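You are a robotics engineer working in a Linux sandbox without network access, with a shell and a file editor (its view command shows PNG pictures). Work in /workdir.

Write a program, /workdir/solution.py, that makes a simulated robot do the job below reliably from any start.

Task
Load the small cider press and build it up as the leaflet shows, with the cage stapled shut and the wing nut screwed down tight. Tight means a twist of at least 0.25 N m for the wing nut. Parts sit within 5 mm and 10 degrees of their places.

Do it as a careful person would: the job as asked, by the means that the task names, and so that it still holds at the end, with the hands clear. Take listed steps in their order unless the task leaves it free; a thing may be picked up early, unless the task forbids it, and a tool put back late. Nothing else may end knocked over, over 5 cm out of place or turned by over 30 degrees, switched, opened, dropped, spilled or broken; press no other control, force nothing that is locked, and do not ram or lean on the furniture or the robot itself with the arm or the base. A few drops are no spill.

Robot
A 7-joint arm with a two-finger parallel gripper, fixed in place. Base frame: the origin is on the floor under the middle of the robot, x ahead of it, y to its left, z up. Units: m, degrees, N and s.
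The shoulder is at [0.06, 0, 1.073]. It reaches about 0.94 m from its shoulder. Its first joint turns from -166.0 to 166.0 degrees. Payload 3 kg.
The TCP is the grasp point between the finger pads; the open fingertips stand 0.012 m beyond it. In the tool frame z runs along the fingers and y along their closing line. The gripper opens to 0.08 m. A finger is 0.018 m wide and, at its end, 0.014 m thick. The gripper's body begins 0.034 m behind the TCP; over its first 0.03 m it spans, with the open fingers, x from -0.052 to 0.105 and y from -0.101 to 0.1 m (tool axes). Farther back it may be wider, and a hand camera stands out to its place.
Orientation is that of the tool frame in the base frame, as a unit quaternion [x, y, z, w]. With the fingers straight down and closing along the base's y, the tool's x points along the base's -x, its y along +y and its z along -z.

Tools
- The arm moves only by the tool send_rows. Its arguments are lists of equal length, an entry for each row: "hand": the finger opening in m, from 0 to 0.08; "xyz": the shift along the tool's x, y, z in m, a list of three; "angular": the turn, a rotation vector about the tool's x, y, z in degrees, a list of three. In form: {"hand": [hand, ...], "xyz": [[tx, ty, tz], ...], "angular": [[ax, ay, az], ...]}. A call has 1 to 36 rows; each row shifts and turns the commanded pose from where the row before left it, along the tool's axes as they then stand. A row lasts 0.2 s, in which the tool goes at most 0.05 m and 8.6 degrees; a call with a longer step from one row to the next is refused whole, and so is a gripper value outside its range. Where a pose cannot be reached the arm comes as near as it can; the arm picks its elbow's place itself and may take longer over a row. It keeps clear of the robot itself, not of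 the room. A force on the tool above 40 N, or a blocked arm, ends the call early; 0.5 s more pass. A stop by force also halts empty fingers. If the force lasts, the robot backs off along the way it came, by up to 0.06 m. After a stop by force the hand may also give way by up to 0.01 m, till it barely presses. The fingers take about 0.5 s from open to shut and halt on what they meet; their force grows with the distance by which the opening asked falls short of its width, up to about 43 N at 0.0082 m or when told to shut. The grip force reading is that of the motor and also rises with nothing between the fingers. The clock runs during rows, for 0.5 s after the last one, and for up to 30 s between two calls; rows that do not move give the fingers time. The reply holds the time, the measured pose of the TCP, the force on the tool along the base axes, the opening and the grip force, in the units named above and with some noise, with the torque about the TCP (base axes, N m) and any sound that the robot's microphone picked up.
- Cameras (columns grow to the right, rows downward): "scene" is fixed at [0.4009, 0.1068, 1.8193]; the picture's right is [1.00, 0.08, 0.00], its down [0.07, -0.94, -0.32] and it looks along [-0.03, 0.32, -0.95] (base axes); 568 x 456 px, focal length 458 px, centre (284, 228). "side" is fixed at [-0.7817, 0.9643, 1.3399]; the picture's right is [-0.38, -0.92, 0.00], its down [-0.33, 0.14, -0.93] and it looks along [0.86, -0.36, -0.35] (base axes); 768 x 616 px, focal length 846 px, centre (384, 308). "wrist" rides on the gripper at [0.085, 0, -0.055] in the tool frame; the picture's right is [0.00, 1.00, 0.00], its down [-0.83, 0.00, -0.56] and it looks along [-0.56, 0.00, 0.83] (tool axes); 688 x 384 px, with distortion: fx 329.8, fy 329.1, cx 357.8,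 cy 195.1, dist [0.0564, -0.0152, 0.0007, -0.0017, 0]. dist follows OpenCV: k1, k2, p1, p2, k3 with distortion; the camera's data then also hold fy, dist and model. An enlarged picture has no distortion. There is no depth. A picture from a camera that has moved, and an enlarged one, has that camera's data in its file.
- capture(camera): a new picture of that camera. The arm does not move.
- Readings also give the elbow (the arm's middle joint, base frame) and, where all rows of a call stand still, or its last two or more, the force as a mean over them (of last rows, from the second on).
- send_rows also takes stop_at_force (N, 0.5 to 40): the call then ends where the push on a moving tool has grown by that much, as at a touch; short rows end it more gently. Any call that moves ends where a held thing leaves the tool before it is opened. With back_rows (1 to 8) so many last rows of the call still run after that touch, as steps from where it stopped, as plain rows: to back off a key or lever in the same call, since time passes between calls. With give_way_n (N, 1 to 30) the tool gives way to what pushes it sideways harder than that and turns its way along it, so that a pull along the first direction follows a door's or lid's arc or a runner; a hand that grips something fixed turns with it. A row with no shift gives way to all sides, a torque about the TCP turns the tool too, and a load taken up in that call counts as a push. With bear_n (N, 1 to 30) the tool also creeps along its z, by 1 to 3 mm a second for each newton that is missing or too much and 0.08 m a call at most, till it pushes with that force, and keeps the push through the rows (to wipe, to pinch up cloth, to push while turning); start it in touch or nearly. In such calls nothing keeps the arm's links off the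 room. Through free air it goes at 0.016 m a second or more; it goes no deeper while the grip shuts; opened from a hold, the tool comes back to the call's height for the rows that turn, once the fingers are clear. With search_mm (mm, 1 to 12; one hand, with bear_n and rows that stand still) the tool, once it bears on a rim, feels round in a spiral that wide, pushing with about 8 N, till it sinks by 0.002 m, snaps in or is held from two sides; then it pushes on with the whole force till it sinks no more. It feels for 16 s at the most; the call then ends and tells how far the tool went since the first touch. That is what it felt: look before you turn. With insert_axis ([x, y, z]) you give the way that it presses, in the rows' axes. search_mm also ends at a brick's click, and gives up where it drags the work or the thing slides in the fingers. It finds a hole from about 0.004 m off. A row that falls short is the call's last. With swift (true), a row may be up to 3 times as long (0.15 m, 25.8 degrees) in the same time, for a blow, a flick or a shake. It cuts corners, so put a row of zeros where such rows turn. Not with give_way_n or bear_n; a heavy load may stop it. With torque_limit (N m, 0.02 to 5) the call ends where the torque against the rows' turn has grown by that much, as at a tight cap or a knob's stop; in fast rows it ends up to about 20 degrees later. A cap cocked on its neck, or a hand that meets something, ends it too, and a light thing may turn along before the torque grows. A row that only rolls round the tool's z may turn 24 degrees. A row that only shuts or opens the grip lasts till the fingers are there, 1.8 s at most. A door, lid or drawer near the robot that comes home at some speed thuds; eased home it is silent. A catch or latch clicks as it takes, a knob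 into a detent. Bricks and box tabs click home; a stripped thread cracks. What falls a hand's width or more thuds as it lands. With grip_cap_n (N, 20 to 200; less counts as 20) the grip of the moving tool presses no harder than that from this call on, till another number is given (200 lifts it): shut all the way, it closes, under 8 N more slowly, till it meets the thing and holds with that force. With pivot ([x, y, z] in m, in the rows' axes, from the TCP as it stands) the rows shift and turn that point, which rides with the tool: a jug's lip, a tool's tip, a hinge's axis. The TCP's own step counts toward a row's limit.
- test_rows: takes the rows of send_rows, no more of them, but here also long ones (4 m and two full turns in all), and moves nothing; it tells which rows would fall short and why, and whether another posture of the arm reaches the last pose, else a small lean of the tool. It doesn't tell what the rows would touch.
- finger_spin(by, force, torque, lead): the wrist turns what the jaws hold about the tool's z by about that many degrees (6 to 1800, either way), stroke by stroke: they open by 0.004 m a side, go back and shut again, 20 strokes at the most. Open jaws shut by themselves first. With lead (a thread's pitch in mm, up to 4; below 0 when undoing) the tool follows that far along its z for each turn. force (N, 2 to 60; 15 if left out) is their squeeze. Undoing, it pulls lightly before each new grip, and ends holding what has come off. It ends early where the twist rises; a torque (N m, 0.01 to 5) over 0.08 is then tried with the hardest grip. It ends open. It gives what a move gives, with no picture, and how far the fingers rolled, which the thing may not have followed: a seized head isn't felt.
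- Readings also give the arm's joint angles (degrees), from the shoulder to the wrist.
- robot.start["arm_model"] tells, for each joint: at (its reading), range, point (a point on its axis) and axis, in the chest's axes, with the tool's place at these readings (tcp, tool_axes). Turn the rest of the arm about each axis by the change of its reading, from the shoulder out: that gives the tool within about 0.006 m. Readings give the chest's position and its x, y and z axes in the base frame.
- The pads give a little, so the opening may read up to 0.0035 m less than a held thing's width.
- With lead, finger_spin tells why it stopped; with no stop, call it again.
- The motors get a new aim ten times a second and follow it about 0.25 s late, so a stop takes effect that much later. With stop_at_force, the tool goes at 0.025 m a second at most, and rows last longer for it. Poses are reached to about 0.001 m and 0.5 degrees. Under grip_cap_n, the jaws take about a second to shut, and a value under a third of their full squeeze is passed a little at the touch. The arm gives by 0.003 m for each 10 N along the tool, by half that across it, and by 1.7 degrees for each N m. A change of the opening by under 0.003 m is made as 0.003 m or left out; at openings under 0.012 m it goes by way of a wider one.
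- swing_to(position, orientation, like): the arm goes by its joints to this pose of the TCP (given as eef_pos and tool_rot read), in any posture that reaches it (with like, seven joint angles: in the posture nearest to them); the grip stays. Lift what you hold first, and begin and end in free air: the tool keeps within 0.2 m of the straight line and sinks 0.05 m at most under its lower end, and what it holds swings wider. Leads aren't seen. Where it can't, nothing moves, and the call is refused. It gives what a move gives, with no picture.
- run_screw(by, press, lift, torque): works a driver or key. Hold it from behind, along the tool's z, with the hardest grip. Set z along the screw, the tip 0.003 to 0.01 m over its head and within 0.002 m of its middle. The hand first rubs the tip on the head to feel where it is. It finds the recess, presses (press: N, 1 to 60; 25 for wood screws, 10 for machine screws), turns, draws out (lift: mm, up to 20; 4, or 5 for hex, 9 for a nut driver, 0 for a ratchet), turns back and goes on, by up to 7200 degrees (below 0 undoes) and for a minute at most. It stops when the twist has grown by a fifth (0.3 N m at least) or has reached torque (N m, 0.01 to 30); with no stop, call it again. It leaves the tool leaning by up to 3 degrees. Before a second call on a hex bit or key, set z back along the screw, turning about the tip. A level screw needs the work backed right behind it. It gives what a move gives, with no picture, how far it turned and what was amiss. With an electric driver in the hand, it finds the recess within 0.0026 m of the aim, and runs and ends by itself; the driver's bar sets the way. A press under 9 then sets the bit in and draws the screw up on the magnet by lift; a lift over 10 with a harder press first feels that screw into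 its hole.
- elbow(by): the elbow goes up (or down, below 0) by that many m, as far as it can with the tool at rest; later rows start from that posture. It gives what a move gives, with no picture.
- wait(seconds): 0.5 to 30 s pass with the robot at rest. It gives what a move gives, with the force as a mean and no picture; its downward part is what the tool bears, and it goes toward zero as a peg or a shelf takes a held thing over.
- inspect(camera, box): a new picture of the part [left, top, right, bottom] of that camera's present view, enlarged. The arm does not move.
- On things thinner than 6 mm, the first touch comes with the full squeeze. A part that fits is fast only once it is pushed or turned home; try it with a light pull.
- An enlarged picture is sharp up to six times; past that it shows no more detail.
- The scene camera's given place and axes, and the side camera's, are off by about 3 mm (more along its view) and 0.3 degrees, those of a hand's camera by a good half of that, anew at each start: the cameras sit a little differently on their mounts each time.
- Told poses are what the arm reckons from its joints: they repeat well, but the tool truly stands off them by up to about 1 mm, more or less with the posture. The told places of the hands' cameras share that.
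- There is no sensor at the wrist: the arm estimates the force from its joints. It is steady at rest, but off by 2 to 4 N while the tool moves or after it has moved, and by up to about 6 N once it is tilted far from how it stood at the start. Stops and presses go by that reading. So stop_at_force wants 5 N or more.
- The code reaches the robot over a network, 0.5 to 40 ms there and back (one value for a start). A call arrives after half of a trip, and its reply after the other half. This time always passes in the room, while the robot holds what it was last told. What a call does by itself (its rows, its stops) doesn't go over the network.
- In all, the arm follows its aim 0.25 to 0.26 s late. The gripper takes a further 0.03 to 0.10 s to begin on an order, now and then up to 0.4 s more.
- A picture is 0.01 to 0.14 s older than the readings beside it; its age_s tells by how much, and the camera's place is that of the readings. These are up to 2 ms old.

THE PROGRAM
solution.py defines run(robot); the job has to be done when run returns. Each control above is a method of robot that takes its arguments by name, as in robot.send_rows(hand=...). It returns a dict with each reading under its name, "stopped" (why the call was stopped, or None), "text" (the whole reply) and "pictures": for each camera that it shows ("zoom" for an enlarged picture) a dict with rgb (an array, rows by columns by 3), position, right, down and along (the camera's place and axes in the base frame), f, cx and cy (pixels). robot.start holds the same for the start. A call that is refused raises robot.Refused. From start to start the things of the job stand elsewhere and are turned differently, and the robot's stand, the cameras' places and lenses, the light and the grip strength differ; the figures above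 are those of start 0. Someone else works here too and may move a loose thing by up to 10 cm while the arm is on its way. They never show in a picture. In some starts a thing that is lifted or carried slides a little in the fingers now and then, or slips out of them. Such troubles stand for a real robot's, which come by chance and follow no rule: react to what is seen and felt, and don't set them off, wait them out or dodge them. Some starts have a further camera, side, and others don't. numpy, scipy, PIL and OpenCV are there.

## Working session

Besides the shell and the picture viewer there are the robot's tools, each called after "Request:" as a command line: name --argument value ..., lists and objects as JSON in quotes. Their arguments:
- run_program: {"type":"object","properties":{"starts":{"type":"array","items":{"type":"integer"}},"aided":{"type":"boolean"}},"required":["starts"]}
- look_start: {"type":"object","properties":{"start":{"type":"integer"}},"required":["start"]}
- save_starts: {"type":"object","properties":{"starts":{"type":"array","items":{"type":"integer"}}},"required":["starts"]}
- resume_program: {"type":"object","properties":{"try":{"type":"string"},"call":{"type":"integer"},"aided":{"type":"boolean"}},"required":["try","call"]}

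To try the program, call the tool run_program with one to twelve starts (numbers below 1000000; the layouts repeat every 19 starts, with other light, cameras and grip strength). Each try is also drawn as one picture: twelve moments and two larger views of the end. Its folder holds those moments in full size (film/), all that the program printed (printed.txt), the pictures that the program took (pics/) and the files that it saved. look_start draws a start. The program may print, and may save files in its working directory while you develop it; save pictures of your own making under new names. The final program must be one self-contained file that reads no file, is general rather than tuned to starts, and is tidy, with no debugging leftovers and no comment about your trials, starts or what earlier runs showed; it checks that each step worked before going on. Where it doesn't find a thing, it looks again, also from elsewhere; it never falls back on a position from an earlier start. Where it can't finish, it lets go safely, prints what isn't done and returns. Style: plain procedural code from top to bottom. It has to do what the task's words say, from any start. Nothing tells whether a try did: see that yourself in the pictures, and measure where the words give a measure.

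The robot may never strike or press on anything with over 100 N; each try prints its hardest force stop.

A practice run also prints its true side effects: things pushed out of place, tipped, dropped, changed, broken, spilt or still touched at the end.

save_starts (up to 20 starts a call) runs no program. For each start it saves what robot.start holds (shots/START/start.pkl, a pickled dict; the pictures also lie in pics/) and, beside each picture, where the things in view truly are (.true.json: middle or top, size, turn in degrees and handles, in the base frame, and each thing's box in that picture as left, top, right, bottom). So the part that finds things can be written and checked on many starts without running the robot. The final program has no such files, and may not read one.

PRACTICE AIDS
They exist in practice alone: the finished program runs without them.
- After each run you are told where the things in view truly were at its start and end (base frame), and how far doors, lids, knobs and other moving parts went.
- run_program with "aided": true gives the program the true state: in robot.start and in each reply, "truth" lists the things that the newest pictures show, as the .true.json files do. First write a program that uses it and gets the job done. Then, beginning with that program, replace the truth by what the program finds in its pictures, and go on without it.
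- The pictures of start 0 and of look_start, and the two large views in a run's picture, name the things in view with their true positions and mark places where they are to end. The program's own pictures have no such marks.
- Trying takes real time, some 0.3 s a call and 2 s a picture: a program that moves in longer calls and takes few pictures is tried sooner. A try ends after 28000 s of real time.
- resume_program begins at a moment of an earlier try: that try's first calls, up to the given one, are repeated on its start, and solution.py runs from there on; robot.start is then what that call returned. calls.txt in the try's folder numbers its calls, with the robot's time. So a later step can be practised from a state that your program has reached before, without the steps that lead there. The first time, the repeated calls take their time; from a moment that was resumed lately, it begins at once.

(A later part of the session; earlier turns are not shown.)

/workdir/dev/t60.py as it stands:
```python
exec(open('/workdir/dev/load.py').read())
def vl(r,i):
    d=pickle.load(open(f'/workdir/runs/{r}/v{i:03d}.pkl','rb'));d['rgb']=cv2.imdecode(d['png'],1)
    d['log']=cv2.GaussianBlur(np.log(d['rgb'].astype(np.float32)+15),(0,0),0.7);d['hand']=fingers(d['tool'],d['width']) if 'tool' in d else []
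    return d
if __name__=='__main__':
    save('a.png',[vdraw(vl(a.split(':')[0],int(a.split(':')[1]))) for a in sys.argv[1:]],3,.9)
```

```bash
cd /workdir && for s in 127 128; do echo "=== $s"; grep -v '  \. ' runs/078_start$s/log.txt | sed -n '/== pick board/,$p' | cut -c1-200 | head -90; done; grep -c "left the tool" runs/078_start*/log.txt; for s in 123 124 125 126 129 130 131 132 133 134; do tail -n 12 runs/078_start$s/log.txt | grep 'refit.*staple' | cut -c1-80; done
```

```text
=== 127
[159 354s] == pick board [0.265, 0.564, 0.758] at [19. 25. 32.] lean 17 skew (0, 0) cost 1.4 aside [0. 0. 0.] t 241.8
[162 361s] refit v35 board 0.93 [ 0.6  0.5 -0. ] [-0.   0.   0.1]
[164 364s] refit v36 board 0.9 [-0.2 -0.2 -0. ] [0. 0. 0.]
[170 371s] hold v37 True [-0.   0.3 -0. ] [-0.5  0.3  0.1] 0.89 w 0.0134
[172 378s] hold v38 True [0.4 0.1 0.4] [ 0.3 -0.8 -0.2] 0.87 w 0.0134
[172 378s] press v38 ['[-0.4 -0.  -0. ] [-0. -0.  0.]', '[-0.6 -0.3 -0. ] [-0.  -0.  -0.1]', '[ 0.5  0.1 -0. ] [0.  0.  0.2]']
[176 387s]   ! send_rows {'stop_at_force': 8} ['stopped in row 15: the force on the tool changed by as much as was asked']
[180 391s] press v39 ['[-0.2  0.2  0. ] [-0. -0. -0.]']
[180 391s] refit v39 board 0.87 [ 1.  -0.2 -0. ] [-0.  0. -0.]
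[180 391s] PRINT board True [ 1.2  1.1 -0. ] -0.0
[180 395s] == pick board [0.393, 0.284, 0.758] at [-19.  25.  32.] lean 17 skew (0, 0) cost 3.6 aside [0. 0. 0.] t 276.8
[183 403s] refit v40 board 0.92 [-1.6  0.3 -0. ] [-0.  -0.   0.3]
[185 405s] refit v41 board 0.9 [ 0.   0.1 -0. ] [-0. -0.  0.]
[191 412s] hold v42 True [-0.   0.6 -0. ] [-0.  -0.2  0.1] 0.87 w 0.0134
[195 429s] hold v43 True [0.2 0.1 0.2] [-0.3 -0.3 -0.2] 0.89 w 0.0134
[195 430s] press v43 ['[0.2 0.  0. ] [ 0. -0.  0.]', '[0.3 0.3 0. ] [ 0.  -0.  -0.1]', '[-0.5  0.2  0. ] [-0.   0.  -0.2]']
[197 435s]   ! send_rows {'stop_at_force': 8} ['stopped in row 5: the force on the tool changed by as much as was asked']
[200 439s] hold v44 True [-0.   0.1 -0. ] [0.6 0.  0. ] 0.89 w 0.0134
[200 439s] press v44 ['[-0.2 -0.1 -0. ] [ 0. -0.  0.]', '[-0.4 -0.  -0. ] [ 0.  -0.  -0.1]', '[ 0.2 -0.  -0. ] [-0.   0.   0.1]']
[202 445s]   ! send_rows {'stop_at_force': 8} ['stopped in row 5: the force on the tool changed by as much as was asked']
[205 449s] hold v45 True [ 0. -0.  0.] [ 0.2 -0.   0.1] 0.89 w 0.0134
[205 449s] press v45 ['[-0.  0.  0.] [ 0. -0.  0.]', '[-0.3  0.2  0. ] [ 0.  -0.  -0.2]', '[-0. -0. -0.] [-0.  0. -0.]']
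[209 457s]   ! send_rows {'stop_at_force': 8} ['stopped in row 5: the force on the tool changed by as much as was asked']
[212 462s] hold v46 True [-0. -0. -0.] [-0.3 -0.3 -0.1] 0.88 w 0.0134
[212 463s] press v46 ['[-0.1 -0.  -0. ] [ 0. -0. -0.]', '[-0.1  0.  -0. ] [ 0.  -0.  -0.1]', '[ 0. -0. -0.] [-0.  0. -0.]']
[214 469s] lower True calls 23
[218 474s] press v47 ['[-0.  -0.1 -0. ] [ 0. -0.  0.]']
[218 475s] refit v47 board 0.86 [-2.2 -1.3  0. ] [-0.   0.   0.2]
[218 475s] PRINT board False [-3.8 -1.1  0. ] 0.2
[218 506s] == look round ['board'] t 334.7
[221 541s] found v48 []
[223 559s] found v49 []
[225 583s] found v50 []
[225 584s] PRINT board False [-3.6 -1.1  0. ] 0.2
[225 609s] == look round ['board'] t 384.3
[228 638s] found v51 []
[230 656s] found v52 []
[232 676s] found v53 []
[232 677s] PRINT board False [-3.4 -1.4  0. ] 0.2
[232 701s] == look round ['board'] t 441.6
[235 728s] found v54 []
[237 747s] found v55 []
[239 766s] found v56 []
[239 767s] PRINT board False [-3.4 -1.2  0. ] 0.1
[239 788s] Traceback (most recent call last):
  File "solution.py", line 2360, in h
    try: return f(*a, **k)
                ~^^^^^^^^^
  File "solution.py", line 2257, in build
    fill_places(w, kind)
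    ~~~~~~~~~~~^^^^^^^^^
  File "solution.py", line 2250, in fill_places
    next_step(w, kind)
    ~~~~~~~~~^^^^^^^^^
  File "solution.py", line 2238, in next_step
    require(w['doubts'] < 4, f'no {kind} can be reached')
    ~~~~~~~^^^^^^^^^^^^^^^^^^^^^^^^^^^^^^^^^^^^^^^^^^^^^^
  File "solution.py", line 1585, in require
    raise RuntimeError(what)
RuntimeError: no board can be reached

[239 788s] PRINT Not done: no board can be reached. Still to be fitted: board, block, plate, nut.
[240 803s] end 527.9
=== 128
[154 370s] == pick board [0.001, 0.731, 0.758] at [19. 25. 32.] lean 17 skew (0, 0) cost 1.8 aside [0. 0. 0.] t 234.1
[158 379s] refit v36 board 0.9 [-2.2  2.8  0. ] [-0.   0.  -0.2]
[160 381s] refit v37 board 0.89 [ 0.2 -0.2 -0. ] [-0.   0.  -0.1]
[164 386s] hold v38 True [-0.1  0.3 -0.1] [-0.  -0.1  0.2] 0.83 w 0.0133
[167 397s] hold v39 True [-0.   0.1  0. ] [ 0.2  0.3 -0.1] 0.88 w 0.0133
[167 397s] press v39 ['[ 0.2  0.5 -0. ] [-0. -0. -0.]', '[-0.  -0.6 -0. ] [0.  0.  0.1]', '[-0.1  0.5 -0. ] [-0. -0.  0.]']
[173 407s] press v40 ['[0.  0.2 0. ] [-0. -0. -0.]']
[173 407s] refit v40 board 0.83 [0.  0.2 0. ] [-0.   0.  -0.1]
[173 407s] PRINT board True [0.1 0.6 0. ] -0.1
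[173 411s] == pick board [0.59, 0.312, 0.758] at [-19.  25.  32.] lean 17 skew (0, 0) cost 2.5 aside [0. 0. 0.] t 272.2
[176 417s] refit v41 board 0.91 [1.9 0.3 0. ] [-0.   0.  -0.2]
[178 419s] refit v42 board 0.89 [-0.2 -0.1 -0. ] [-0.  -0.  -0.1]
[184 426s] hold v43 True [-0.3  0.6 -0.3] [ 0.1  0.1 -0.8] 0.87 w 0.0133
[185 431s]   ! send_rows {} ['stopped in row 6: the held thing left the tool']
[185 431s] travel failed [ 34.8  30.8   5.2 105.4  -6.8  60.6  -8.1] [-197.2    3.8    3.7] [ 28.    0.2 -93.3]
[185 431s] lower False calls 1
[186 432s] == look round ['board'] t 293.6
[190 437s] found v44 [('board', [0.641, 0.351, 0.753], -78, None)]
[190 440s] == pick board [0.641, 0.351, 0.753] at [20. -3.  6.] lean -38 skew (0, -12) cost 8.2 aside [0. 0. 0.] t 296.8
[195 447s] refit v45 board 0.76 [-1.   0.3 -0.3] [0.  0.7 0.7]
[197 453s] refit v46 board 0.85 [-0.6 -0.1  0.1] [ 0.  -0.1 -0.1]
[201 459s] hold v47 True [-0.8 -0.6 -3. ] [-3.7 -0.3  2.4] 0.79 w 0.0111
[201 459s] == bench [0.56 0.27]
[201 459s] travel failed [ 16.3  59.8   3.   66.3  39.6  84.  -86.1] [  6.8 -89.5  79.8] [-51.2   0.7  56.6]
[201 459s] lower False calls 0
[201 469s] == bench [0.65 0.35]
[203 478s] hold v48 True [-0.1 -0.2 -0.1] [-0.1 -0.4  0.2] 0.82 w 0.0111
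[203 478s] lower False calls 2
[203 478s] fell')):
               ~~~~~~~~~^^^^^^^^^^
  File "solution.py", line 2214, in free_part
    return move_aside(w, thing) or slide_out(w, thing) or any(move_aside(w, other) for other in near)
           ~~~~~~~~~~^^^^^^^^^^
  File "solution.py", line 2204, in move_aside
    shift_part(w, pick, spot)
    ~~~~~~~~~~^^^^^^^^^^^^^^^
  File "solution.py", line 2193, in shift_part
    require(put_on_bench(w, origin if spot is None else spot), f"a {thing['kind']} cannot be set down")
    ~~~~~~~^^^^^^^^^^^^^^^^^^^^^^^^^^^^^^^^^^^^^^^^^^^^^^^^^^^^^^^^^^^^^^^^^^^^^^^^^^^^^^^^^^^^^^^^^^^^
  File "solution.py", line 1585, in require
    raise RuntimeError(what)
RuntimeError: a board cannot be set down

[203 478s] PRINT Not done: a board cannot be set down. Still to be fitted: board, block, plate, nut.
[204 497s]   ! send_rows {'stop_at_force': 8} ['stopped in row 6: the force on the tool changed by as much as was asked']
[210 502s] end 338.3
runs/078_start123/log.txt:0
runs/078_start124/log.txt:2
runs/078_start125/log.txt:0
runs/078_start126/log.txt:0
runs/078_start127/log.txt:0
runs/078_start128/log.txt:1
runs/078_start129/log.txt:1
runs/078_start130/log.txt:1
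runs/078_start131/log.txt:0
runs/078_start132/log.txt:0
runs/078_start133/log.txt:0
runs/078_start134/log.txt:0
[446 914s] refit v93 staple 0.75 [-0.6  0.1  0. ] [ 0. -0.  0.]
[448 916s] refit v94 staple 0.83 [2.7 0.1 0. ] [-0.   0.   1.6]
[409 842s] refit v85 staple 0.85 [-0.7  0.7  0. ] [ 0.   0.  -0.6]
[411 843s] refit v86 staple 0.89 [ 0.5  0.8 -0. ] [-0.   0.   0.9]
[453 924s] refit v91 staple 0.87 [-0.1 -0.7  0. ] [ 0.  -0.  -3.5]
[455 926s] refit v92 staple 0.73 [0.4 0.3 0. ] [ 0.  -0.  -0.2]
[374 829s] refit v78 staple 0.94 [-0.1  0.   0. ] [-0.   0.  -0.2]
[376 832s] refit v79 staple 0.97 [0.3 0.7 0. ] [ 0.  -0.  -1.2]
[400 875s] refit v82 staple 0.94 [ 0.4  1.1 -0. ] [-0.   0.   4.4]
[402 877s] refit v83 staple 0.93 [ 0.6 -1.1  0. ] [-0.   0.   0.7]
[521 1067s] refit v110 staple 0.89 [0.4 0.1 0. ] [ 0.   0.  -0.3]
[523 1069s] refit v111 staple 0.9 [ 0.3 -1.  -0. ] [-0.   0.   0.3]
[459 921s] refit v93 staple 0.85 [ 0.2 -0.4 -0. ] [ 0.  -0.   0.4]
[461 923s] refit v94 staple 0.85 [-0.9 -0.3  0. ] [-0.  -0.  -0.4]
[431 911s] refit v88 staple 0.68 [ 0.8 -2.5 -0. ] [0.  0.  0.5]
[433 913s] refit v89 staple 0.82 [ 0.1  0.8 -0. ] [0.  0.  1.5]
[436 952s] refit v90 staple 0.88 [-0.4  0.7 -0. ] [-0.  0.  1.]
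[438 955s] refit v91 staple 0.86 [0.4 0.4 0. ] [-0.   0.   0.9]
[384 839s] refit v79 staple 0.91 [ 0.7  1.3 -0. ] [0.  0.  0.7]
[386 841s] refit v80 staple 0.89 [ 0.4 -0.6  0. ] [0.  0.  0.7]
```

```bash
cd /workdir && sed -n '/== pick cage/,/== pick board/p' runs/078_start127/log.txt | grep -v '  \. ' | cut -c1-200; sed -n '/^\[195 /,/^\[218 /p' runs/078_start127/log.txt | grep '  \. ' | cut -c1-150; export OMP_NUM_THREADS=1 OPENBLAS_NUM_THREADS=1; python3 dev/t60.py 078_start127:24 078_start127:39 078_start127:43 078_start127:46 078_start127:47 078_start127:49
```

```text
[68 177s] == pick cage [0.474, 0.581, 0.786] at [ 0. 61. 86.] lean 52 skew (0, 0) cost 1.1 aside [0. 0. 0.] t 106.9
[71 184s] refit v15 cage 0.86 [-0.8 -0.9  0. ] [-0.  -0.   0.1]
[73 187s] refit v16 cage 0.84 [-0.3  0.3  0. ] [-0.  -0.  -0.1]
[79 195s] hold v17 True [ 0.2 -0.1  0.2] [ 2.2  0.1 -1.3] 0.88 w 0.0099
[81 207s] hold v18 True [-0.  0. -0.] [ 0.  -0.  -0.1] 0.89 w 0.0099
[81 207s] press v18 ['[-0.1 -0.4 -0. ] [0. 0. 0.]']
[83 212s]   ! send_rows {'stop_at_force': 8} ['stopped in row 4: the force on the tool changed by as much as was asked']
[88 218s] press v19 ['[-0.1 -0.3  0. ] [0. 0. 0.]']
[88 219s] refit v19 cage 0.89 [0.1 0.5 0. ] [ 0. -0. -0.]
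[88 219s] PRINT cage True [0.1 1.2 0. ] -0.0
[88 222s] == pick cage [0.588, 0.438, 0.786] at [-52.  33.  86.] lean -45 skew (0, 0) cost 3.4 aside [0. 0. 0.] t 139.5
[97 234s] refit v20 cage 0.83 [-2.3  0.2  0. ] [-0.   0.   0.2]
[99 238s] refit v21 cage 0.77 [-0.1  0.1  0. ] [-0.   0.  -0.6]
[105 246s] hold v22 True [-0.2 -0.6 -0.3] [ 2.9 -1.   2.5] 0.78 w 0.0099
[108 257s] hold v23 True [0.1 0.2 0.2] [ 0.1 -0.3 -0.5] 0.8 w 0.0099
[108 257s] press v23 ['[-0.7  0.3  0. ] [-0. -0. -0.]', '[ 0.7 -0.3  0. ] [ 0.  0. -0.]']
[110 263s]   ! send_rows {'stop_at_force': 8} ['stopped in row 4: the force on the tool changed by as much as was asked']
[115 270s] press v24 ['[ 0.1 -0.3  0. ] [0. 0. 0.]']
[115 270s] refit v24 cage 0.84 [-1.4 -1.8  0. ] [-0.   0.  -0.1]
[115 270s] PRINT cage True [-1.4 -1.1  0. ] -0.1
[115 271s] == pick staple [0.235, 0.717, 0.768] at [ 0.  0. 16.] lean 0 skew (0, 0) cost 0.0 aside [0. 0. 0.] t 179.5
[118 275s] refit v25 staple 0.88 [ 1.7 -1.2 -0. ] [0. 0. 2.]
[120 277s] refit v26 staple 0.92 [0.3 0.1 0. ] [ 0.  0. -1.]
[126 286s] hold v27 True [-0.1  0.4 -0.1] [-0.3  2.6 -0.1] 0.93 w 0.0279
[128 297s] hold v28 True [-0.   0.1 -0. ] [ 0.1  0.  -0.1] 0.88 w 0.0279
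[128 297s] press v28 ['[-0.1  0.5  0. ] [ 0. -0. -0.]', '[-0.1  0.6  0. ] [ 0.  -0.   0.1]', '[ 0.1 -0.2  0. ] [-0.  0. -0.]']
[132 305s]   ! send_rows {'stop_at_force': 8} ['stopped in row 11: the force on the tool changed by as much as was asked']
[136 308s] press v29 ['[-0.1  0.3  0. ] [-0. -0.  0.]']
[136 309s] refit v29 staple 0.86 [ 0.2 -0.6  0. ] [-0.   0.  -1.5]
[136 309s] PRINT staple True [1.  0.7 0. ] 0.4
[136 309s] == pick staple [0.21, 0.669, 0.768] at [ 0.  0. 16.] lean 9 skew (0, 0) cost 0.2 aside [0. 0. 0.] t 210.1
[141 315s] refit v30 staple 0.82 [0.4 0.5 0. ] [-0.  -0.  -0.4]
[143 318s] refit v31 staple 0.87 [-0.2  0.  -0. ] [-0.  -0.   1.4]
[149 326s] hold v32 True [-0.1  0.6 -0.1] [ 0.   1.  -0.1] 0.94 w 0.0279
[151 332s] hold v33 True [-0.  0. -0.] [ 0.   0.2 -0.2] 0.89 w 0.0279
[151 332s] press v33 ['[ 0.8  0.1 -0. ] [-0.  0.  0.]', '[ 0.7  0.1 -0. ] [-0.   0.   0.2]', '[-0.6 -0.2 -0. ] [ 0. -0. -0.]']
[159 344s] press v34 ['[-0.1 -0.1 -0. ] [ 0. -0.  0.]']
[159 344s] refit v34 staple 0.92 [0.2 0.2 0. ] [ 0.  -0.   0.2]
[159 344s] PRINT staple True [1.1 1.4 0. ] 2.1
[159 354s] == pick board [0.265, 0.564, 0.758] at [19. 25. 32.] lean 17 skew (0, 0) cost 1.4 aside [0. 0. 0.] t 241.8
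[196 432s]   . 4 rows err [ 0.3 -0.3 -0.3] 0.2 z 171.4 F [-0.1  0.7  1.1] M [ 0.15 -0.05  0.  ] w 0.0134 q [ 59  22   1 113 -22  52 -60]
[197 435s]   . 15 rows err [-0.1  0.  32.4] 0.1 z 167.1 F [-0.4  1.   1. ] M [ 0.05 -0.11 -0.08] w 0.0134 q [ 59  22   1 113 -23  51 -60]
[198 437s]   . 3 rows err [-0.6  0.1 -0. ] 0.2 z 179.7 F [-0.9  0.  -0.9] M [ 0.07 -0.24 -0.16] w 0.0134 q [ 58  22   2 112 -22  53 -60]
[199 438s]   . 1 rows err [-0.7  0.1 -0.3] 0.1 z 179.4 F [-0.92 -0.06 -0.78] M [ 0.07 -0.24 -0.16] w 0.0134 q [ 59  22   2 112 -22  53 -60]
[201 442s]   . 4 rows err [ 0.3 -0.1 -0.1] 0.2 z 171.6 F [0.2 0.8 0.6] M [ 0.17 -0.03 -0.12] w 0.0134 q [ 58  22   2 113 -22  52 -60]
[202 445s]   . 15 rows err [ 0.2  0.3 32.5] 0.2 z 167.2 F [ 0.5 -0.2  0.9] M [ 0.22  0.02 -0.2 ] w 0.0134 q [ 58  22   2 113 -22  52 -60]
[203 447s]   . 3 rows err [-0.1 -0.  -0.5] 0.2 z 179.2 F [-1.3  0.6 -1.5] M [ 0.2  -0.16 -0.16] w 0.0134 q [ 58  22   2 112 -22  53 -61]
[204 448s]   . 1 rows err [-0.1 -0.1  0.2] 0.2 z 179.9 F [-1.14  0.55 -0.89] M [ 0.22 -0.09 -0.17] w 0.0134 q [ 58  22   2 112 -22  53 -61]
[206 452s]   . 4 rows err [ 0.2 -0.8 -0.7] 0.2 z 171.0 F [-0.5  1.3  1.2] M [ 0.16 -0.1   0.06] w 0.0134 q [ 58  22   2 112 -22  53 -60]
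[207 453s]   . 2 rows err [-0.5  0.2  0.5] 0.2 z 172.2 F [-0.8  0.2  0.6] M [ 0.3  -0.11  0.11] w 0.0134 q [ 58  22   2 112 -22  53 -60]
[208 454s]   . 2 rows err [0.7 0.1 0.5] 0.5 z 172.2 F [-0.3  0.   0.2] M [ 0.31 -0.07  0.01] w 0.0134 q [ 58  22   2 112 -23  53 -60]
[209 457s]   . 15 rows err [ 0.7  0.2 32.9] 0.6 z 167.6 F [0.1 0.1 1.1] M [ 0.24 -0.03 -0.15] w 0.0134 q [ 58  23   2 113 -23  52 -60]
[210 459s]   . 3 rows err [-0.5 -0.5  0.2] 0.4 z 179.9 F [-0.2  0.1  0.3] M [ 0.25 -0.05 -0.16] w 0.0134 q [ 58  22   2 111 -22  54 -61]
[211 461s]   . 1 rows err [-0.4 -0.4  0.3] 0.4 z 180.0 F [0.04 0.23 0.  ] M [ 0.21 -0.02 -0.16] w 0.0134 q [ 58  22   2 111 -22  54 -61]
[213 464s]   . 4 rows err [-0.4 -0.2  0.1] 0.3 z 171.8 F [ 0.8 -0.7  0.6] M [ 0.35  0.04 -0.07] w 0.0134 q [ 58  22   2 113 -23  53 -60]
[214 469s]   . 15 rows err [-1.   0.2  2.9] 0.2 z 137.6 F [ 0.  -0.9  6. ] M [ 0.21  0.04 -0.1 ] w 0.0134 q [ 58  26   2 113 -24  49 -58]
[215 471s]   . 1 rows err [-1.   0.1  2.8] 0.3 z 137.5 F [-0.08  0.28  2.01] M [ 0.16 -0.11 -0.12] w 0.0174 q [ 58  26   2 113 -24  49 -58]
[216 472s]   . 5 rows err [-1.   0.2  0.8] 0.3 z 160.5 F [-0.3  0.8  0.7] M [ 0.04 -0.07 -0.21] w 0.0174 q [ 58  23   3 113 -23  52 -59]
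[217 473s]   . 3 rows err [-0.9  0.5  1.2] 0.3 z 205.9 F [-1.7  0.9  0.5] M [ 0.14 -0.27 -0.19] w 0.0174 q [ 57  19   4 112 -22  57 -61]
```

View /workdir/a.png

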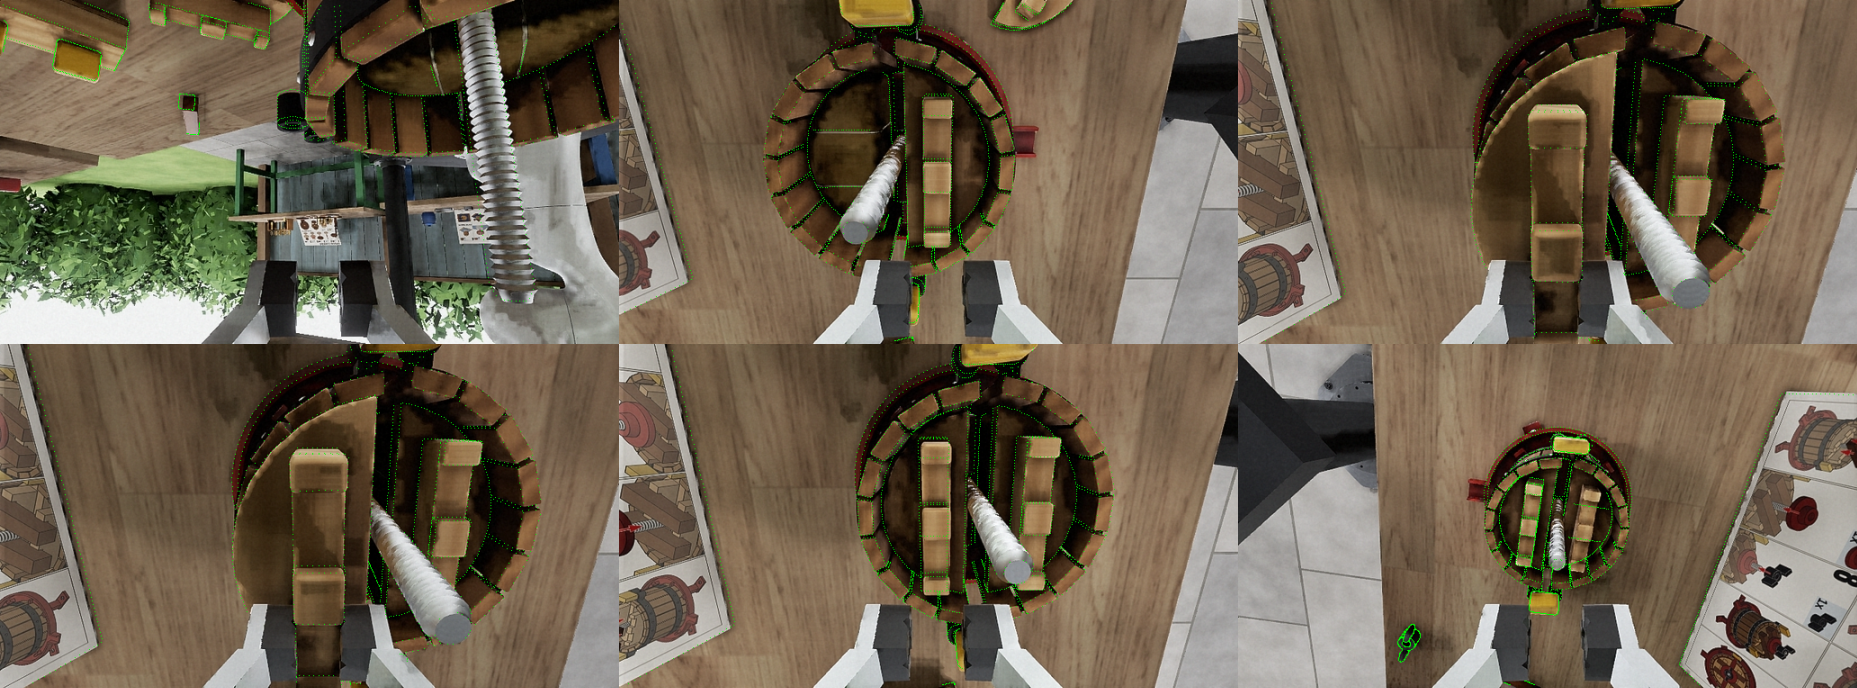

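```bash
cd /workdir && cat src/c_arm.py
```

```text
# ---------------------------------------------------------------- the arm

REACH = 0.7145  # from the shoulder to the wrist joint, with the elbow still a little bent
# The forearm as balls: how far back from the wrist joint, how far along that joint's axis, and the radius.
FOREARM = np.array([[0, 0, 66], [0, 75, 60], [70, 80, 50], [135, 65, 50], [190, 15, 64], [270, 0, 62]]) * MM


def read_arm(w, reply):
    """Take the readings of a reply into the world's state."""
    tool = shift(*reply['eef_pos'])
    tool[:3, :3] = Rotation.from_quat(reply['tool_rot']).as_matrix()
    w.update(tool=tool, joints=np.array(reply['joint angles'], float), width=reply['grip_width'],
             force=np.array(reply.get('mean force', reply['force']), float), moment=np.array(reply['moment'], float),
             stopped=reply['stopped'], said=reply['text'])


def arm_chain(start):
    """Joint axes and tool pose in the base frame, at the readings of the start."""
    model = start['arm_model']
    chest = shift(*start['chest position'])
    chest[:3, :3] = np.array(start['chest axes']).T
    tool = shift(*model['tcp'])
    tool[:3, :3] = Rotation.from_matrix(np.array(model['tool_axes']).T).as_matrix()
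    return dict(at=np.array(model['at']), limits=np.array(model['range']), points=apply(chest, model['point']),
                axes=unit(np.array(model['axis']) @ chest[:3, :3].T), tool=chest @ tool)


def forward(chain, joints):
    """Tool pose, and the point and axis of each joint, at these joint angles."""
    rotation, offset = np.eye(3), np.zeros(3)
    points, axes = np.empty((7, 3)), np.empty((7, 3))
    for i, angle in enumerate(np.radians(joints - chain['at'])):
        points[i], axes[i] = rotation @ chain['points'][i] + offset, rotation @ chain['axes'][i]
        rotation = rotation @ cv2.Rodrigues(chain['axes'][i] * angle)[0]
        offset = points[i] - rotation @ chain['points'][i]
    moved = shift(*offset)
    moved[:3, :3] = rotation
    return moved @ chain['tool'], points, axes


def solve_joints(chain, pose, joints, swivel=0.8):
    """Joint angles near the given ones that reach a pose with some room to spare, or None."""
    if wrist_distance(chain, pose) > REACH + 0.002:
        return None
    low, high = chain['limits'].T + np.array([[6], [-6]])
    low[3] = 33
    joints, ease = np.clip(joints, low, high), np.array([1, 1, swivel, 1, 1, 1, 1])
    for _ in range(40):
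        now, points, axes = forward(chain, joints)
        twist = cv2.Rodrigues(pose[:3, :3] @ now[:3, :3].T)[0].ravel()
        error = np.r_[pose[:3, 3] - now[:3, 3], 0.3 * twist]
        if np.linalg.norm(error) < 0.0005:
            return joints
        jacobian = np.vstack([np.cross(axes, now[:3, 3] - points).T, 0.3 * axes.T]) * ease
        step = jacobian.T @ np.linalg.solve(jacobian @ jacobian.T + 2e-5 * np.eye(6), error) * ease
        joints = np.clip(joints + np.degrees(step) / max(1, np.abs(step).max() / 0.35), low, high)
    return None


def wrist_distance(chain, pose):
    """The least distance from the shoulder to the wrist joint with the tool at a pose."""
    behind = inverse(pose)[:3] @ np.r_[chain['points'][0], 1] - [0, 0, -0.207]
    return np.hypot(np.hypot(behind[0], behind[1]) - 0.088, behind[2])


def bearing(chain, point):
    """Direction and level distance of a point from the shoulder."""
    x, y = (point - chain['points'][0])[:2]
    return np.degrees(np.arctan2(y, x)), np.hypot(x, y)


def elbow_aside(chain, joints):
    """How far the elbow stands from the upright plane through the shoulder and the wrist."""
    points = forward(chain, joints)[1]
    return abs((points[3] - points[0]) @ turn(z=bearing(chain, points[4])[0])[:3, 1])


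def twist_and_lean(pose):
    """Split a tool's orientation into a yaw and a lean from straight down."""
    axis = np.cross([0, 0, -1], pose[:3, 2])
    lean = unit(axis) * np.degrees(np.arccos(np.clip(-pose[2, 2], -1, 1)))
    yaw = yaw_of(turn(*-lean) @ pose)
    return yaw, turn(z=-yaw)[:3, :3] @ lean


def tool_pose(point, yaw, lean=0.0):
    """The tool at a point, its x towards yaw; a lean above 0 lifts the camera's side."""
    return shift(*point) @ turn(z=yaw) @ turn(x=180) @ turn(y=lean)


def posture(chain, pose):
    """The usual posture for a pose, elbow up, or None where it is out of reach."""
    azimuth = bearing(chain, apply(pose, [0, 0, -0.207]))[0]
    roll = wrap(225 + azimuth - twist_and_lean(pose)[0]) - 45
    for seed in [roll] + ([roll - 360 * np.sign(roll + 45)] if abs(roll + 45) > 150 else []):
        joints = solve_joints(chain, pose, np.array([azimuth, 35, 0, 90, 0, 55, seed]), swivel=0.2)
        if joints is not None and elbow_aside(chain, joints) < 0.08:
            return joints
    return None


def arm_clearance(chain, joints, obstacles, most):
    """The least gap between the forearm and wrist, taken as balls, and the obstacles or the bench."""
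    _, points, axes = forward(chain, joints)
    balls = np.vstack([points[4] + FOREARM[:, :2] @ [-axes[4], axes[5]], points[6] - np.outer([0.09, 0.145], axes[6])])
    radii = np.r_[FOREARM[:, 2], 0.052, 0.054]
    for shape, pose in obstacles:
        local = apply(inverse(pose), balls)
        for ball, radius in zip(local, radii):
            if np.linalg.norm(ball - shape['middle']) < shape['radius'] + radius + most:
                nearest = np.linalg.norm(ball - shape['probes'], axis=1).min()
                if shape['radius'] > 0.2:
                    nearest = min(nearest, gap_to_points(shape, ball[None], 0.1))
                most = min(most, nearest - radius)
    return min(most, (balls[:, 2] - radii).min() - BENCH)


def send(w, poses, opening=None, **options):
    """Send one row for each pose. Returns False if the call was stopped."""
    if opening is not None:
        w['opening'] = float(np.clip(opening, 0, 0.08))
    for first in range(0, len(poses), 36):
        rows = poses[first:first + 36]
        steps = [inverse(a) @ b for a, b in zip([w['aim']] + rows, rows)]
        read_arm(w, w['robot'].send_rows(hand=[w['opening']] * len(steps), xyz=[s[:3, 3].tolist() for s in steps],
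                                         angular=[rotation_of(s).tolist() for s in steps], **options))
        distance, angle = apart(rows[-1], w['tool'])
        if w['stopped'] or distance > 0.012 or angle > 4:
            w['aim'] = w['tool']
            return False
        w['aim'] = rows[-1]
        if 'leant on' in w['said']:
            w['stopped'] = 'the arm touched something'
            return False
    return True


def move(w, poses, step=0.04, opening=None, **options):
    """Go through the poses in rows of at most this length (one, or one for each pose). Returns False if stopped on the way."""
    poses = [w['aim']] + list(poses)
    distances, angles = np.transpose(list(map(apart, poses, poses[1:])))
    lengths = np.maximum(distances / step, angles / np.minimum(8, 1 + 250 * step))
    rows, done = [], 0
    for i in range(1, len(poses)):
        bends = i == len(poses) - 1 or unit(poses[i][:3, 3] - poses[i - 1][:3, 3]) @ unit(poses[i + 1][:3, 3] - poses[i][:3, 3]) < 0.95
        if bends:
            marks = np.r_[0, np.cumsum(lengths[done:i])] + 1e-9 * np.arange(i - done + 1)
            count = max(1, int(np.ceil(marks[-1] - 1e-6)))
            for place in np.interp(np.arange(1, count + 1) * marks[-1] / count, marks, np.arange(done, i + 1)):
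                k = min(int(place), i - 1)
                rows.append(between(poses[k], poses[k + 1], place - k))
            done = i
    return send(w, rows, opening, **options)


def settle(w):
    """In free air, take up what is left between the pose aimed at and the one reached."""
    goal = w['aim']
    for _ in range(2):
        distance, angle = apart(goal, w['tool'])
        if distance < 0.0006 and angle < 0.45:
            break
        w['aim'] = between(goal, w['tool'], 0.8)
        if not send(w, [goal, goal], stop_at_force=8):
            break


def set_fingers(w, opening, **options):
    send(w, [w['aim']], opening, **options)


def obstacles_of(w, without=()):
    return [body(t) for t in w['things'] if t is not w['held'] and not any(t is other for other in without)]


def carried(w, tool):
    """The gripper and what it holds, with the tool at a pose."""
    bodies = gripper(tool, max(w['width'], w['opening']))
    if w['held']:
        bodies.append((SHAPES[w['held']['kind']], tool @ w['held']['in_hand']))
    return bodies


# ---------------------------------------------------------------- finding a way

PER_DEGREE = 0.004  # a state is the tool's point, yaw and lean, the angles counted as this many m a degree


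def state_of(chain, pose, joints):
    """The state of a pose. Its yaw is not wrapped, so that it tells how the last joint stands."""
    yaw, lean = twist_and_lean(pose)
    near = 180 + bearing(chain, pose[:3, 3])[0] - joints[6]
    return np.r_[pose[:3, 3], np.r_[near + wrap(yaw - near), lean[:2]] * PER_DEGREE]


def pose_of(state):
    return shift(*state[:3]) @ turn(z=state[3] / PER_DEGREE) @ turn(*state[4:] / PER_DEGREE) @ turn(x=180)


def room_at(w, pose, obstacles):
    bodies = carried(w, pose)
    return min(clearance(bodies, obstacles), lowest(bodies), bearing(w['chain'], pose[:3, 3])[1] - 0.3)


def joints_at(w, state, obstacles, joints=None):
    """Joint angles that reach a state with the arm clear, or None."""
    chain, azimuth = w['chain'], bearing(w['chain'], state[:3])[0]
    if joints is None:
        joints = np.array([azimuth, 35, 0, 90, 0, 55, 180 + azimuth - state[3] / PER_DEGREE])
    joints = solve_joints(chain, pose_of(state), joints, swivel=0.4)
    return joints if joints is not None and arm_clearance(chain, joints, obstacles, 0.005) >= 0.004 else None


def leg_between(w, a, b, obstacles, needed):
    """The (pose, room) pairs along a straight line between two (state, joints), or else the state at which it is blocked."""
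    (start, joints), (end, last_joints) = a, b
    length, done, states, rooms = np.linalg.norm(end - start), 0.0, [], [0.008]
    while done < length:
        done = min(length, done + max(0.008, 1.6 * rooms[-1]))
        states.append(start + (end - start) * done / length)
        rooms.append(room_at(w, pose_of(states[-1]), obstacles))
        if rooms[-1] < needed(states[-1]):
            return None, states[-1]
    for state in states:
        joints = joints_at(w, state, obstacles, joints)
        if joints is None:
            return None, state
    if abs(joints[6] - last_joints[6]) > 90:
        return None, (start + end) / 2
    return list(zip(map(pose_of, states), rooms[1:])), None


def passing(points, point):
    """For each two points, how near the line between them comes to a third."""
    lines, offsets = points - points[:, None], (point - points)[:, None]
    shares = np.clip((lines * offsets).sum(2) / ((lines ** 2).sum(2) + 1e-12), 0, 1)
    return np.linalg.norm(offsets - shares[..., None] * lines, axis=2)


def states_round_press(w, start, end):
    """States for carrying a part low: on rings round the press, and just outside it before the end."""
    press = w['press']['pose']
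    middle = apply(pose_of(end) @ w['held']['in_hand'], SHAPES[w['held']['kind']]['middle'])
    first, last = bearing_from(press, start), bearing_from(press, middle)
    states = [end + np.r_[distance * turn(z=last)[:2, 0], 0.004, 0, 0, 0] for distance in (0.05, 0.1, 0.15)]
    for sweep in {wrap(last - first), (last - first) % 360, -((first - last) % 360)}:
        shares = np.linspace(0, 1, int(abs(sweep) / 45) + 2) if abs(sweep) < 250 else []
        for share, radius, z in product(shares, (0.14, 0.21), end[2] + np.array([0.005, 0.06])):
            states.append(np.r_[press[:2, 3] + radius * turn(z=first + share * sweep)[:2, 0], z, (start + share * (end - start))[3:]])
    return states


def via_states(w, nodes, attempt, keep_low):
    """States that a way may pass: at first in rows above the straight line, then scattered about those known to be free."""
    chain, start, end = w['chain'], nodes[0][0], nodes[1][0]
    low, high = sorted((start[2], end[2]))
    if attempt == 0:
        heights = np.unique(np.r_[np.arange(high, low - 0.001, -0.035), np.arange(high, high + (0.11 if keep_low else 0.2), 0.035)])
        shares = np.linspace(0, 1, int(np.clip(np.linalg.norm(end - start) / 0.13, 2, 7)) + 1)
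        states = [(start + share * (end - start)) * [1, 1, 0, 1, 1, 1] + [0, 0, z, 0, 0, 0] for share in shares for z in heights]
        states = np.array(states + (states_round_press(w, start, end) if keep_low else []))
        pulls = np.zeros(len(states))
    else:
        chance = np.random.default_rng(attempt)
        states = np.array([nodes[i][0] for i in chance.integers(len(nodes), size=50)])
        states += chance.normal([0, 0, 0.015, 0, 0, 0], [0.025, 0.025, 0.025, 0.06, 0.01, 0.03], states.shape)
        pulls = chance.uniform(0, 0.06, len(states))
    for state, pull in zip(states, pulls):
        azimuth, radius = bearing(chain, state[:3])
        wanted = max(radius - pull, min(0.42, bearing(chain, start[:3])[1], bearing(chain, end[:3])[1]))
        state[:2] += (wanted - radius) * turn(z=azimuth)[:2, 0]
    return states


def find_way(w, goal, goal_joints, keep_low=False):
    """A short and low way to the goal, as (pose, room) pairs, or None.

    The best way through a net of states is tried leg by leg, and those near a
    block are shunned. Above its ends a way may be as narrow as it is there.
    """
    chain, obstacles = w['chain'], obstacles_of(w)
    nodes = [(state_of(chain, pose, joints), joints) for pose, joints in ((w['aim'], w['joints']), (goal, goal_joints))]
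    columns = [[room_at(w, raised(pose, height), obstacles) for height in np.arange(0, 0.1, 0.015)] for pose in (w['aim'], goal)]
    ends = [(state, min(rooms[0], max(min(rooms), 0.003)) - 0.0015) for (state, _), rooms in zip(nodes, columns)]
    legs = {}

    def needed(state):
        return min(0.016, *(room + 0.25 * np.linalg.norm(np.delete(state - end, 2)) for end, room in ends))

    for attempt in range(2 if keep_low else 7):
        for state in via_states(w, nodes, attempt, keep_low):
            joints = joints_at(w, state, obstacles) if room_at(w, pose_of(state), obstacles) >= needed(state) else None
            if joints is not None:
                nodes.append((state, joints))
        states = np.array([state for state, _ in nodes])
        lengths, heights = np.linalg.norm(states - states[:, None], axis=2), (states[:, 2] + states[:, 2:3]) / 2 - states[:, 2].min()
        plain = 0.02 + lengths * (1 + (15 if keep_low else 4) * heights * bool(w['held']) + (1 + attempt) * lengths)
        if keep_low:
            radii = np.linalg.norm(states[:, :2] - w['press']['pose'][:2, 3], axis=1).clip(0, 0.1)
            plain += 10 * (passing(states[:, :2], w['press']['pose'][:2, 3]) < 0.8 * np.minimum(radii, radii[:, None]))
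        costs = plain + 0.1 * sum(passing(states, block) < 0.025 for _, block in legs.values() if block is not None)
        for _ in range(80):
            for pair, (_, block) in legs.items():
                costs[pair] = plain[pair] if block is None else np.inf
            before, route = dijkstra(costs, indices=0, return_predecessors=True)[1], [1]
            if before[1] < 0:
                break
            while route[0]:
                route.insert(0, before[route[0]])
            for pair in zip(route, route[1:]):
                if pair not in legs:
                    legs[pair] = leg_between(w, nodes[pair[0]], nodes[pair[1]], obstacles, needed)
                if legs[pair][1] is not None:
                    costs += 0.1 * (passing(states, legs[pair][1]) < 0.025)
                    break
            else:
                return [step for pair in zip(route, route[1:]) for step in legs[pair][0]]
    return None


def set_elbow(w):
    """Bring the elbow, which drifts as the tool moves, back to its usual place. Small swings keep the tool where it is."""
    chain, aim, first = w['chain'], w['aim'], w['joints']
    usual = posture(chain, aim)
    if usual is None or np.linalg.norm(forward(chain, usual)[1] - forward(chain, first)[1], axis=1)[3:5] @ [0.25, 1] < 0.012:
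        return
    for share in np.linspace(0, 1, int(np.abs(usual - first).max() / 12) + 2)[1:]:
        like = solve_joints(chain, aim, first + share * (usual - first))
        if like is None or np.abs(like - w['joints']).max() > 25 or w['stopped']:
            return
        try:
            read_arm(w, w['robot'].swing_to(position=aim[:3, 3].tolist(), like=like.tolist(),
                                            orientation=Rotation.from_matrix(aim[:3, :3]).as_quat().tolist()))
        except w['robot'].Refused:
            return
        w['aim'] = w['tool'] if w['stopped'] else aim


def safe_stretch(w, way):
    """How many steps of a way the arm can take before its drifting elbow has to be brought back."""
    chain, joints, obstacles = w['chain'], w['joints'], obstacles_of(w)
    for count, (pose, _) in enumerate(way):
        joints = solve_joints(chain, pose, joints, swivel=0.95)
        if count and (joints is None or elbow_aside(chain, joints) > 0.12):
            return count
        if joints is None:
            return 1
        room = arm_clearance(chain, joints, obstacles, 0.015)
        usual = posture(chain, pose) if room < 0.015 else None
        if usual is not None and arm_clearance(chain, usual, obstacles, 0.02) > room + 0.004:
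            return max(1, count)
    return len(way)


def travel(w, goal):
    """Go to a pose round everything, slowly where there is little room. Returns False if it doesn't get there."""
    goal_joints = posture(w['chain'], goal)
    for _ in range(0 if goal_joints is None else 3):
        way, arrived = (w['held'] and find_way(w, goal, goal_joints, True)) or find_way(w, goal, goal_joints), True
        if way is None:
            return False
        while way and arrived:
            count = safe_stretch(w, way)
            poses, rooms = zip(*way[:count])
            way, arrived = way[count:], move(w, poses, np.clip(2.2 * np.array(rooms), 0.008, 0.028 if w['held'] else 0.045))
            if w['stopped'] or np.linalg.norm(w['force']) > 18:
                return False
            set_elbow(w)
            if w['stopped']:
                return False
        if arrived:
            return True
    return False
```

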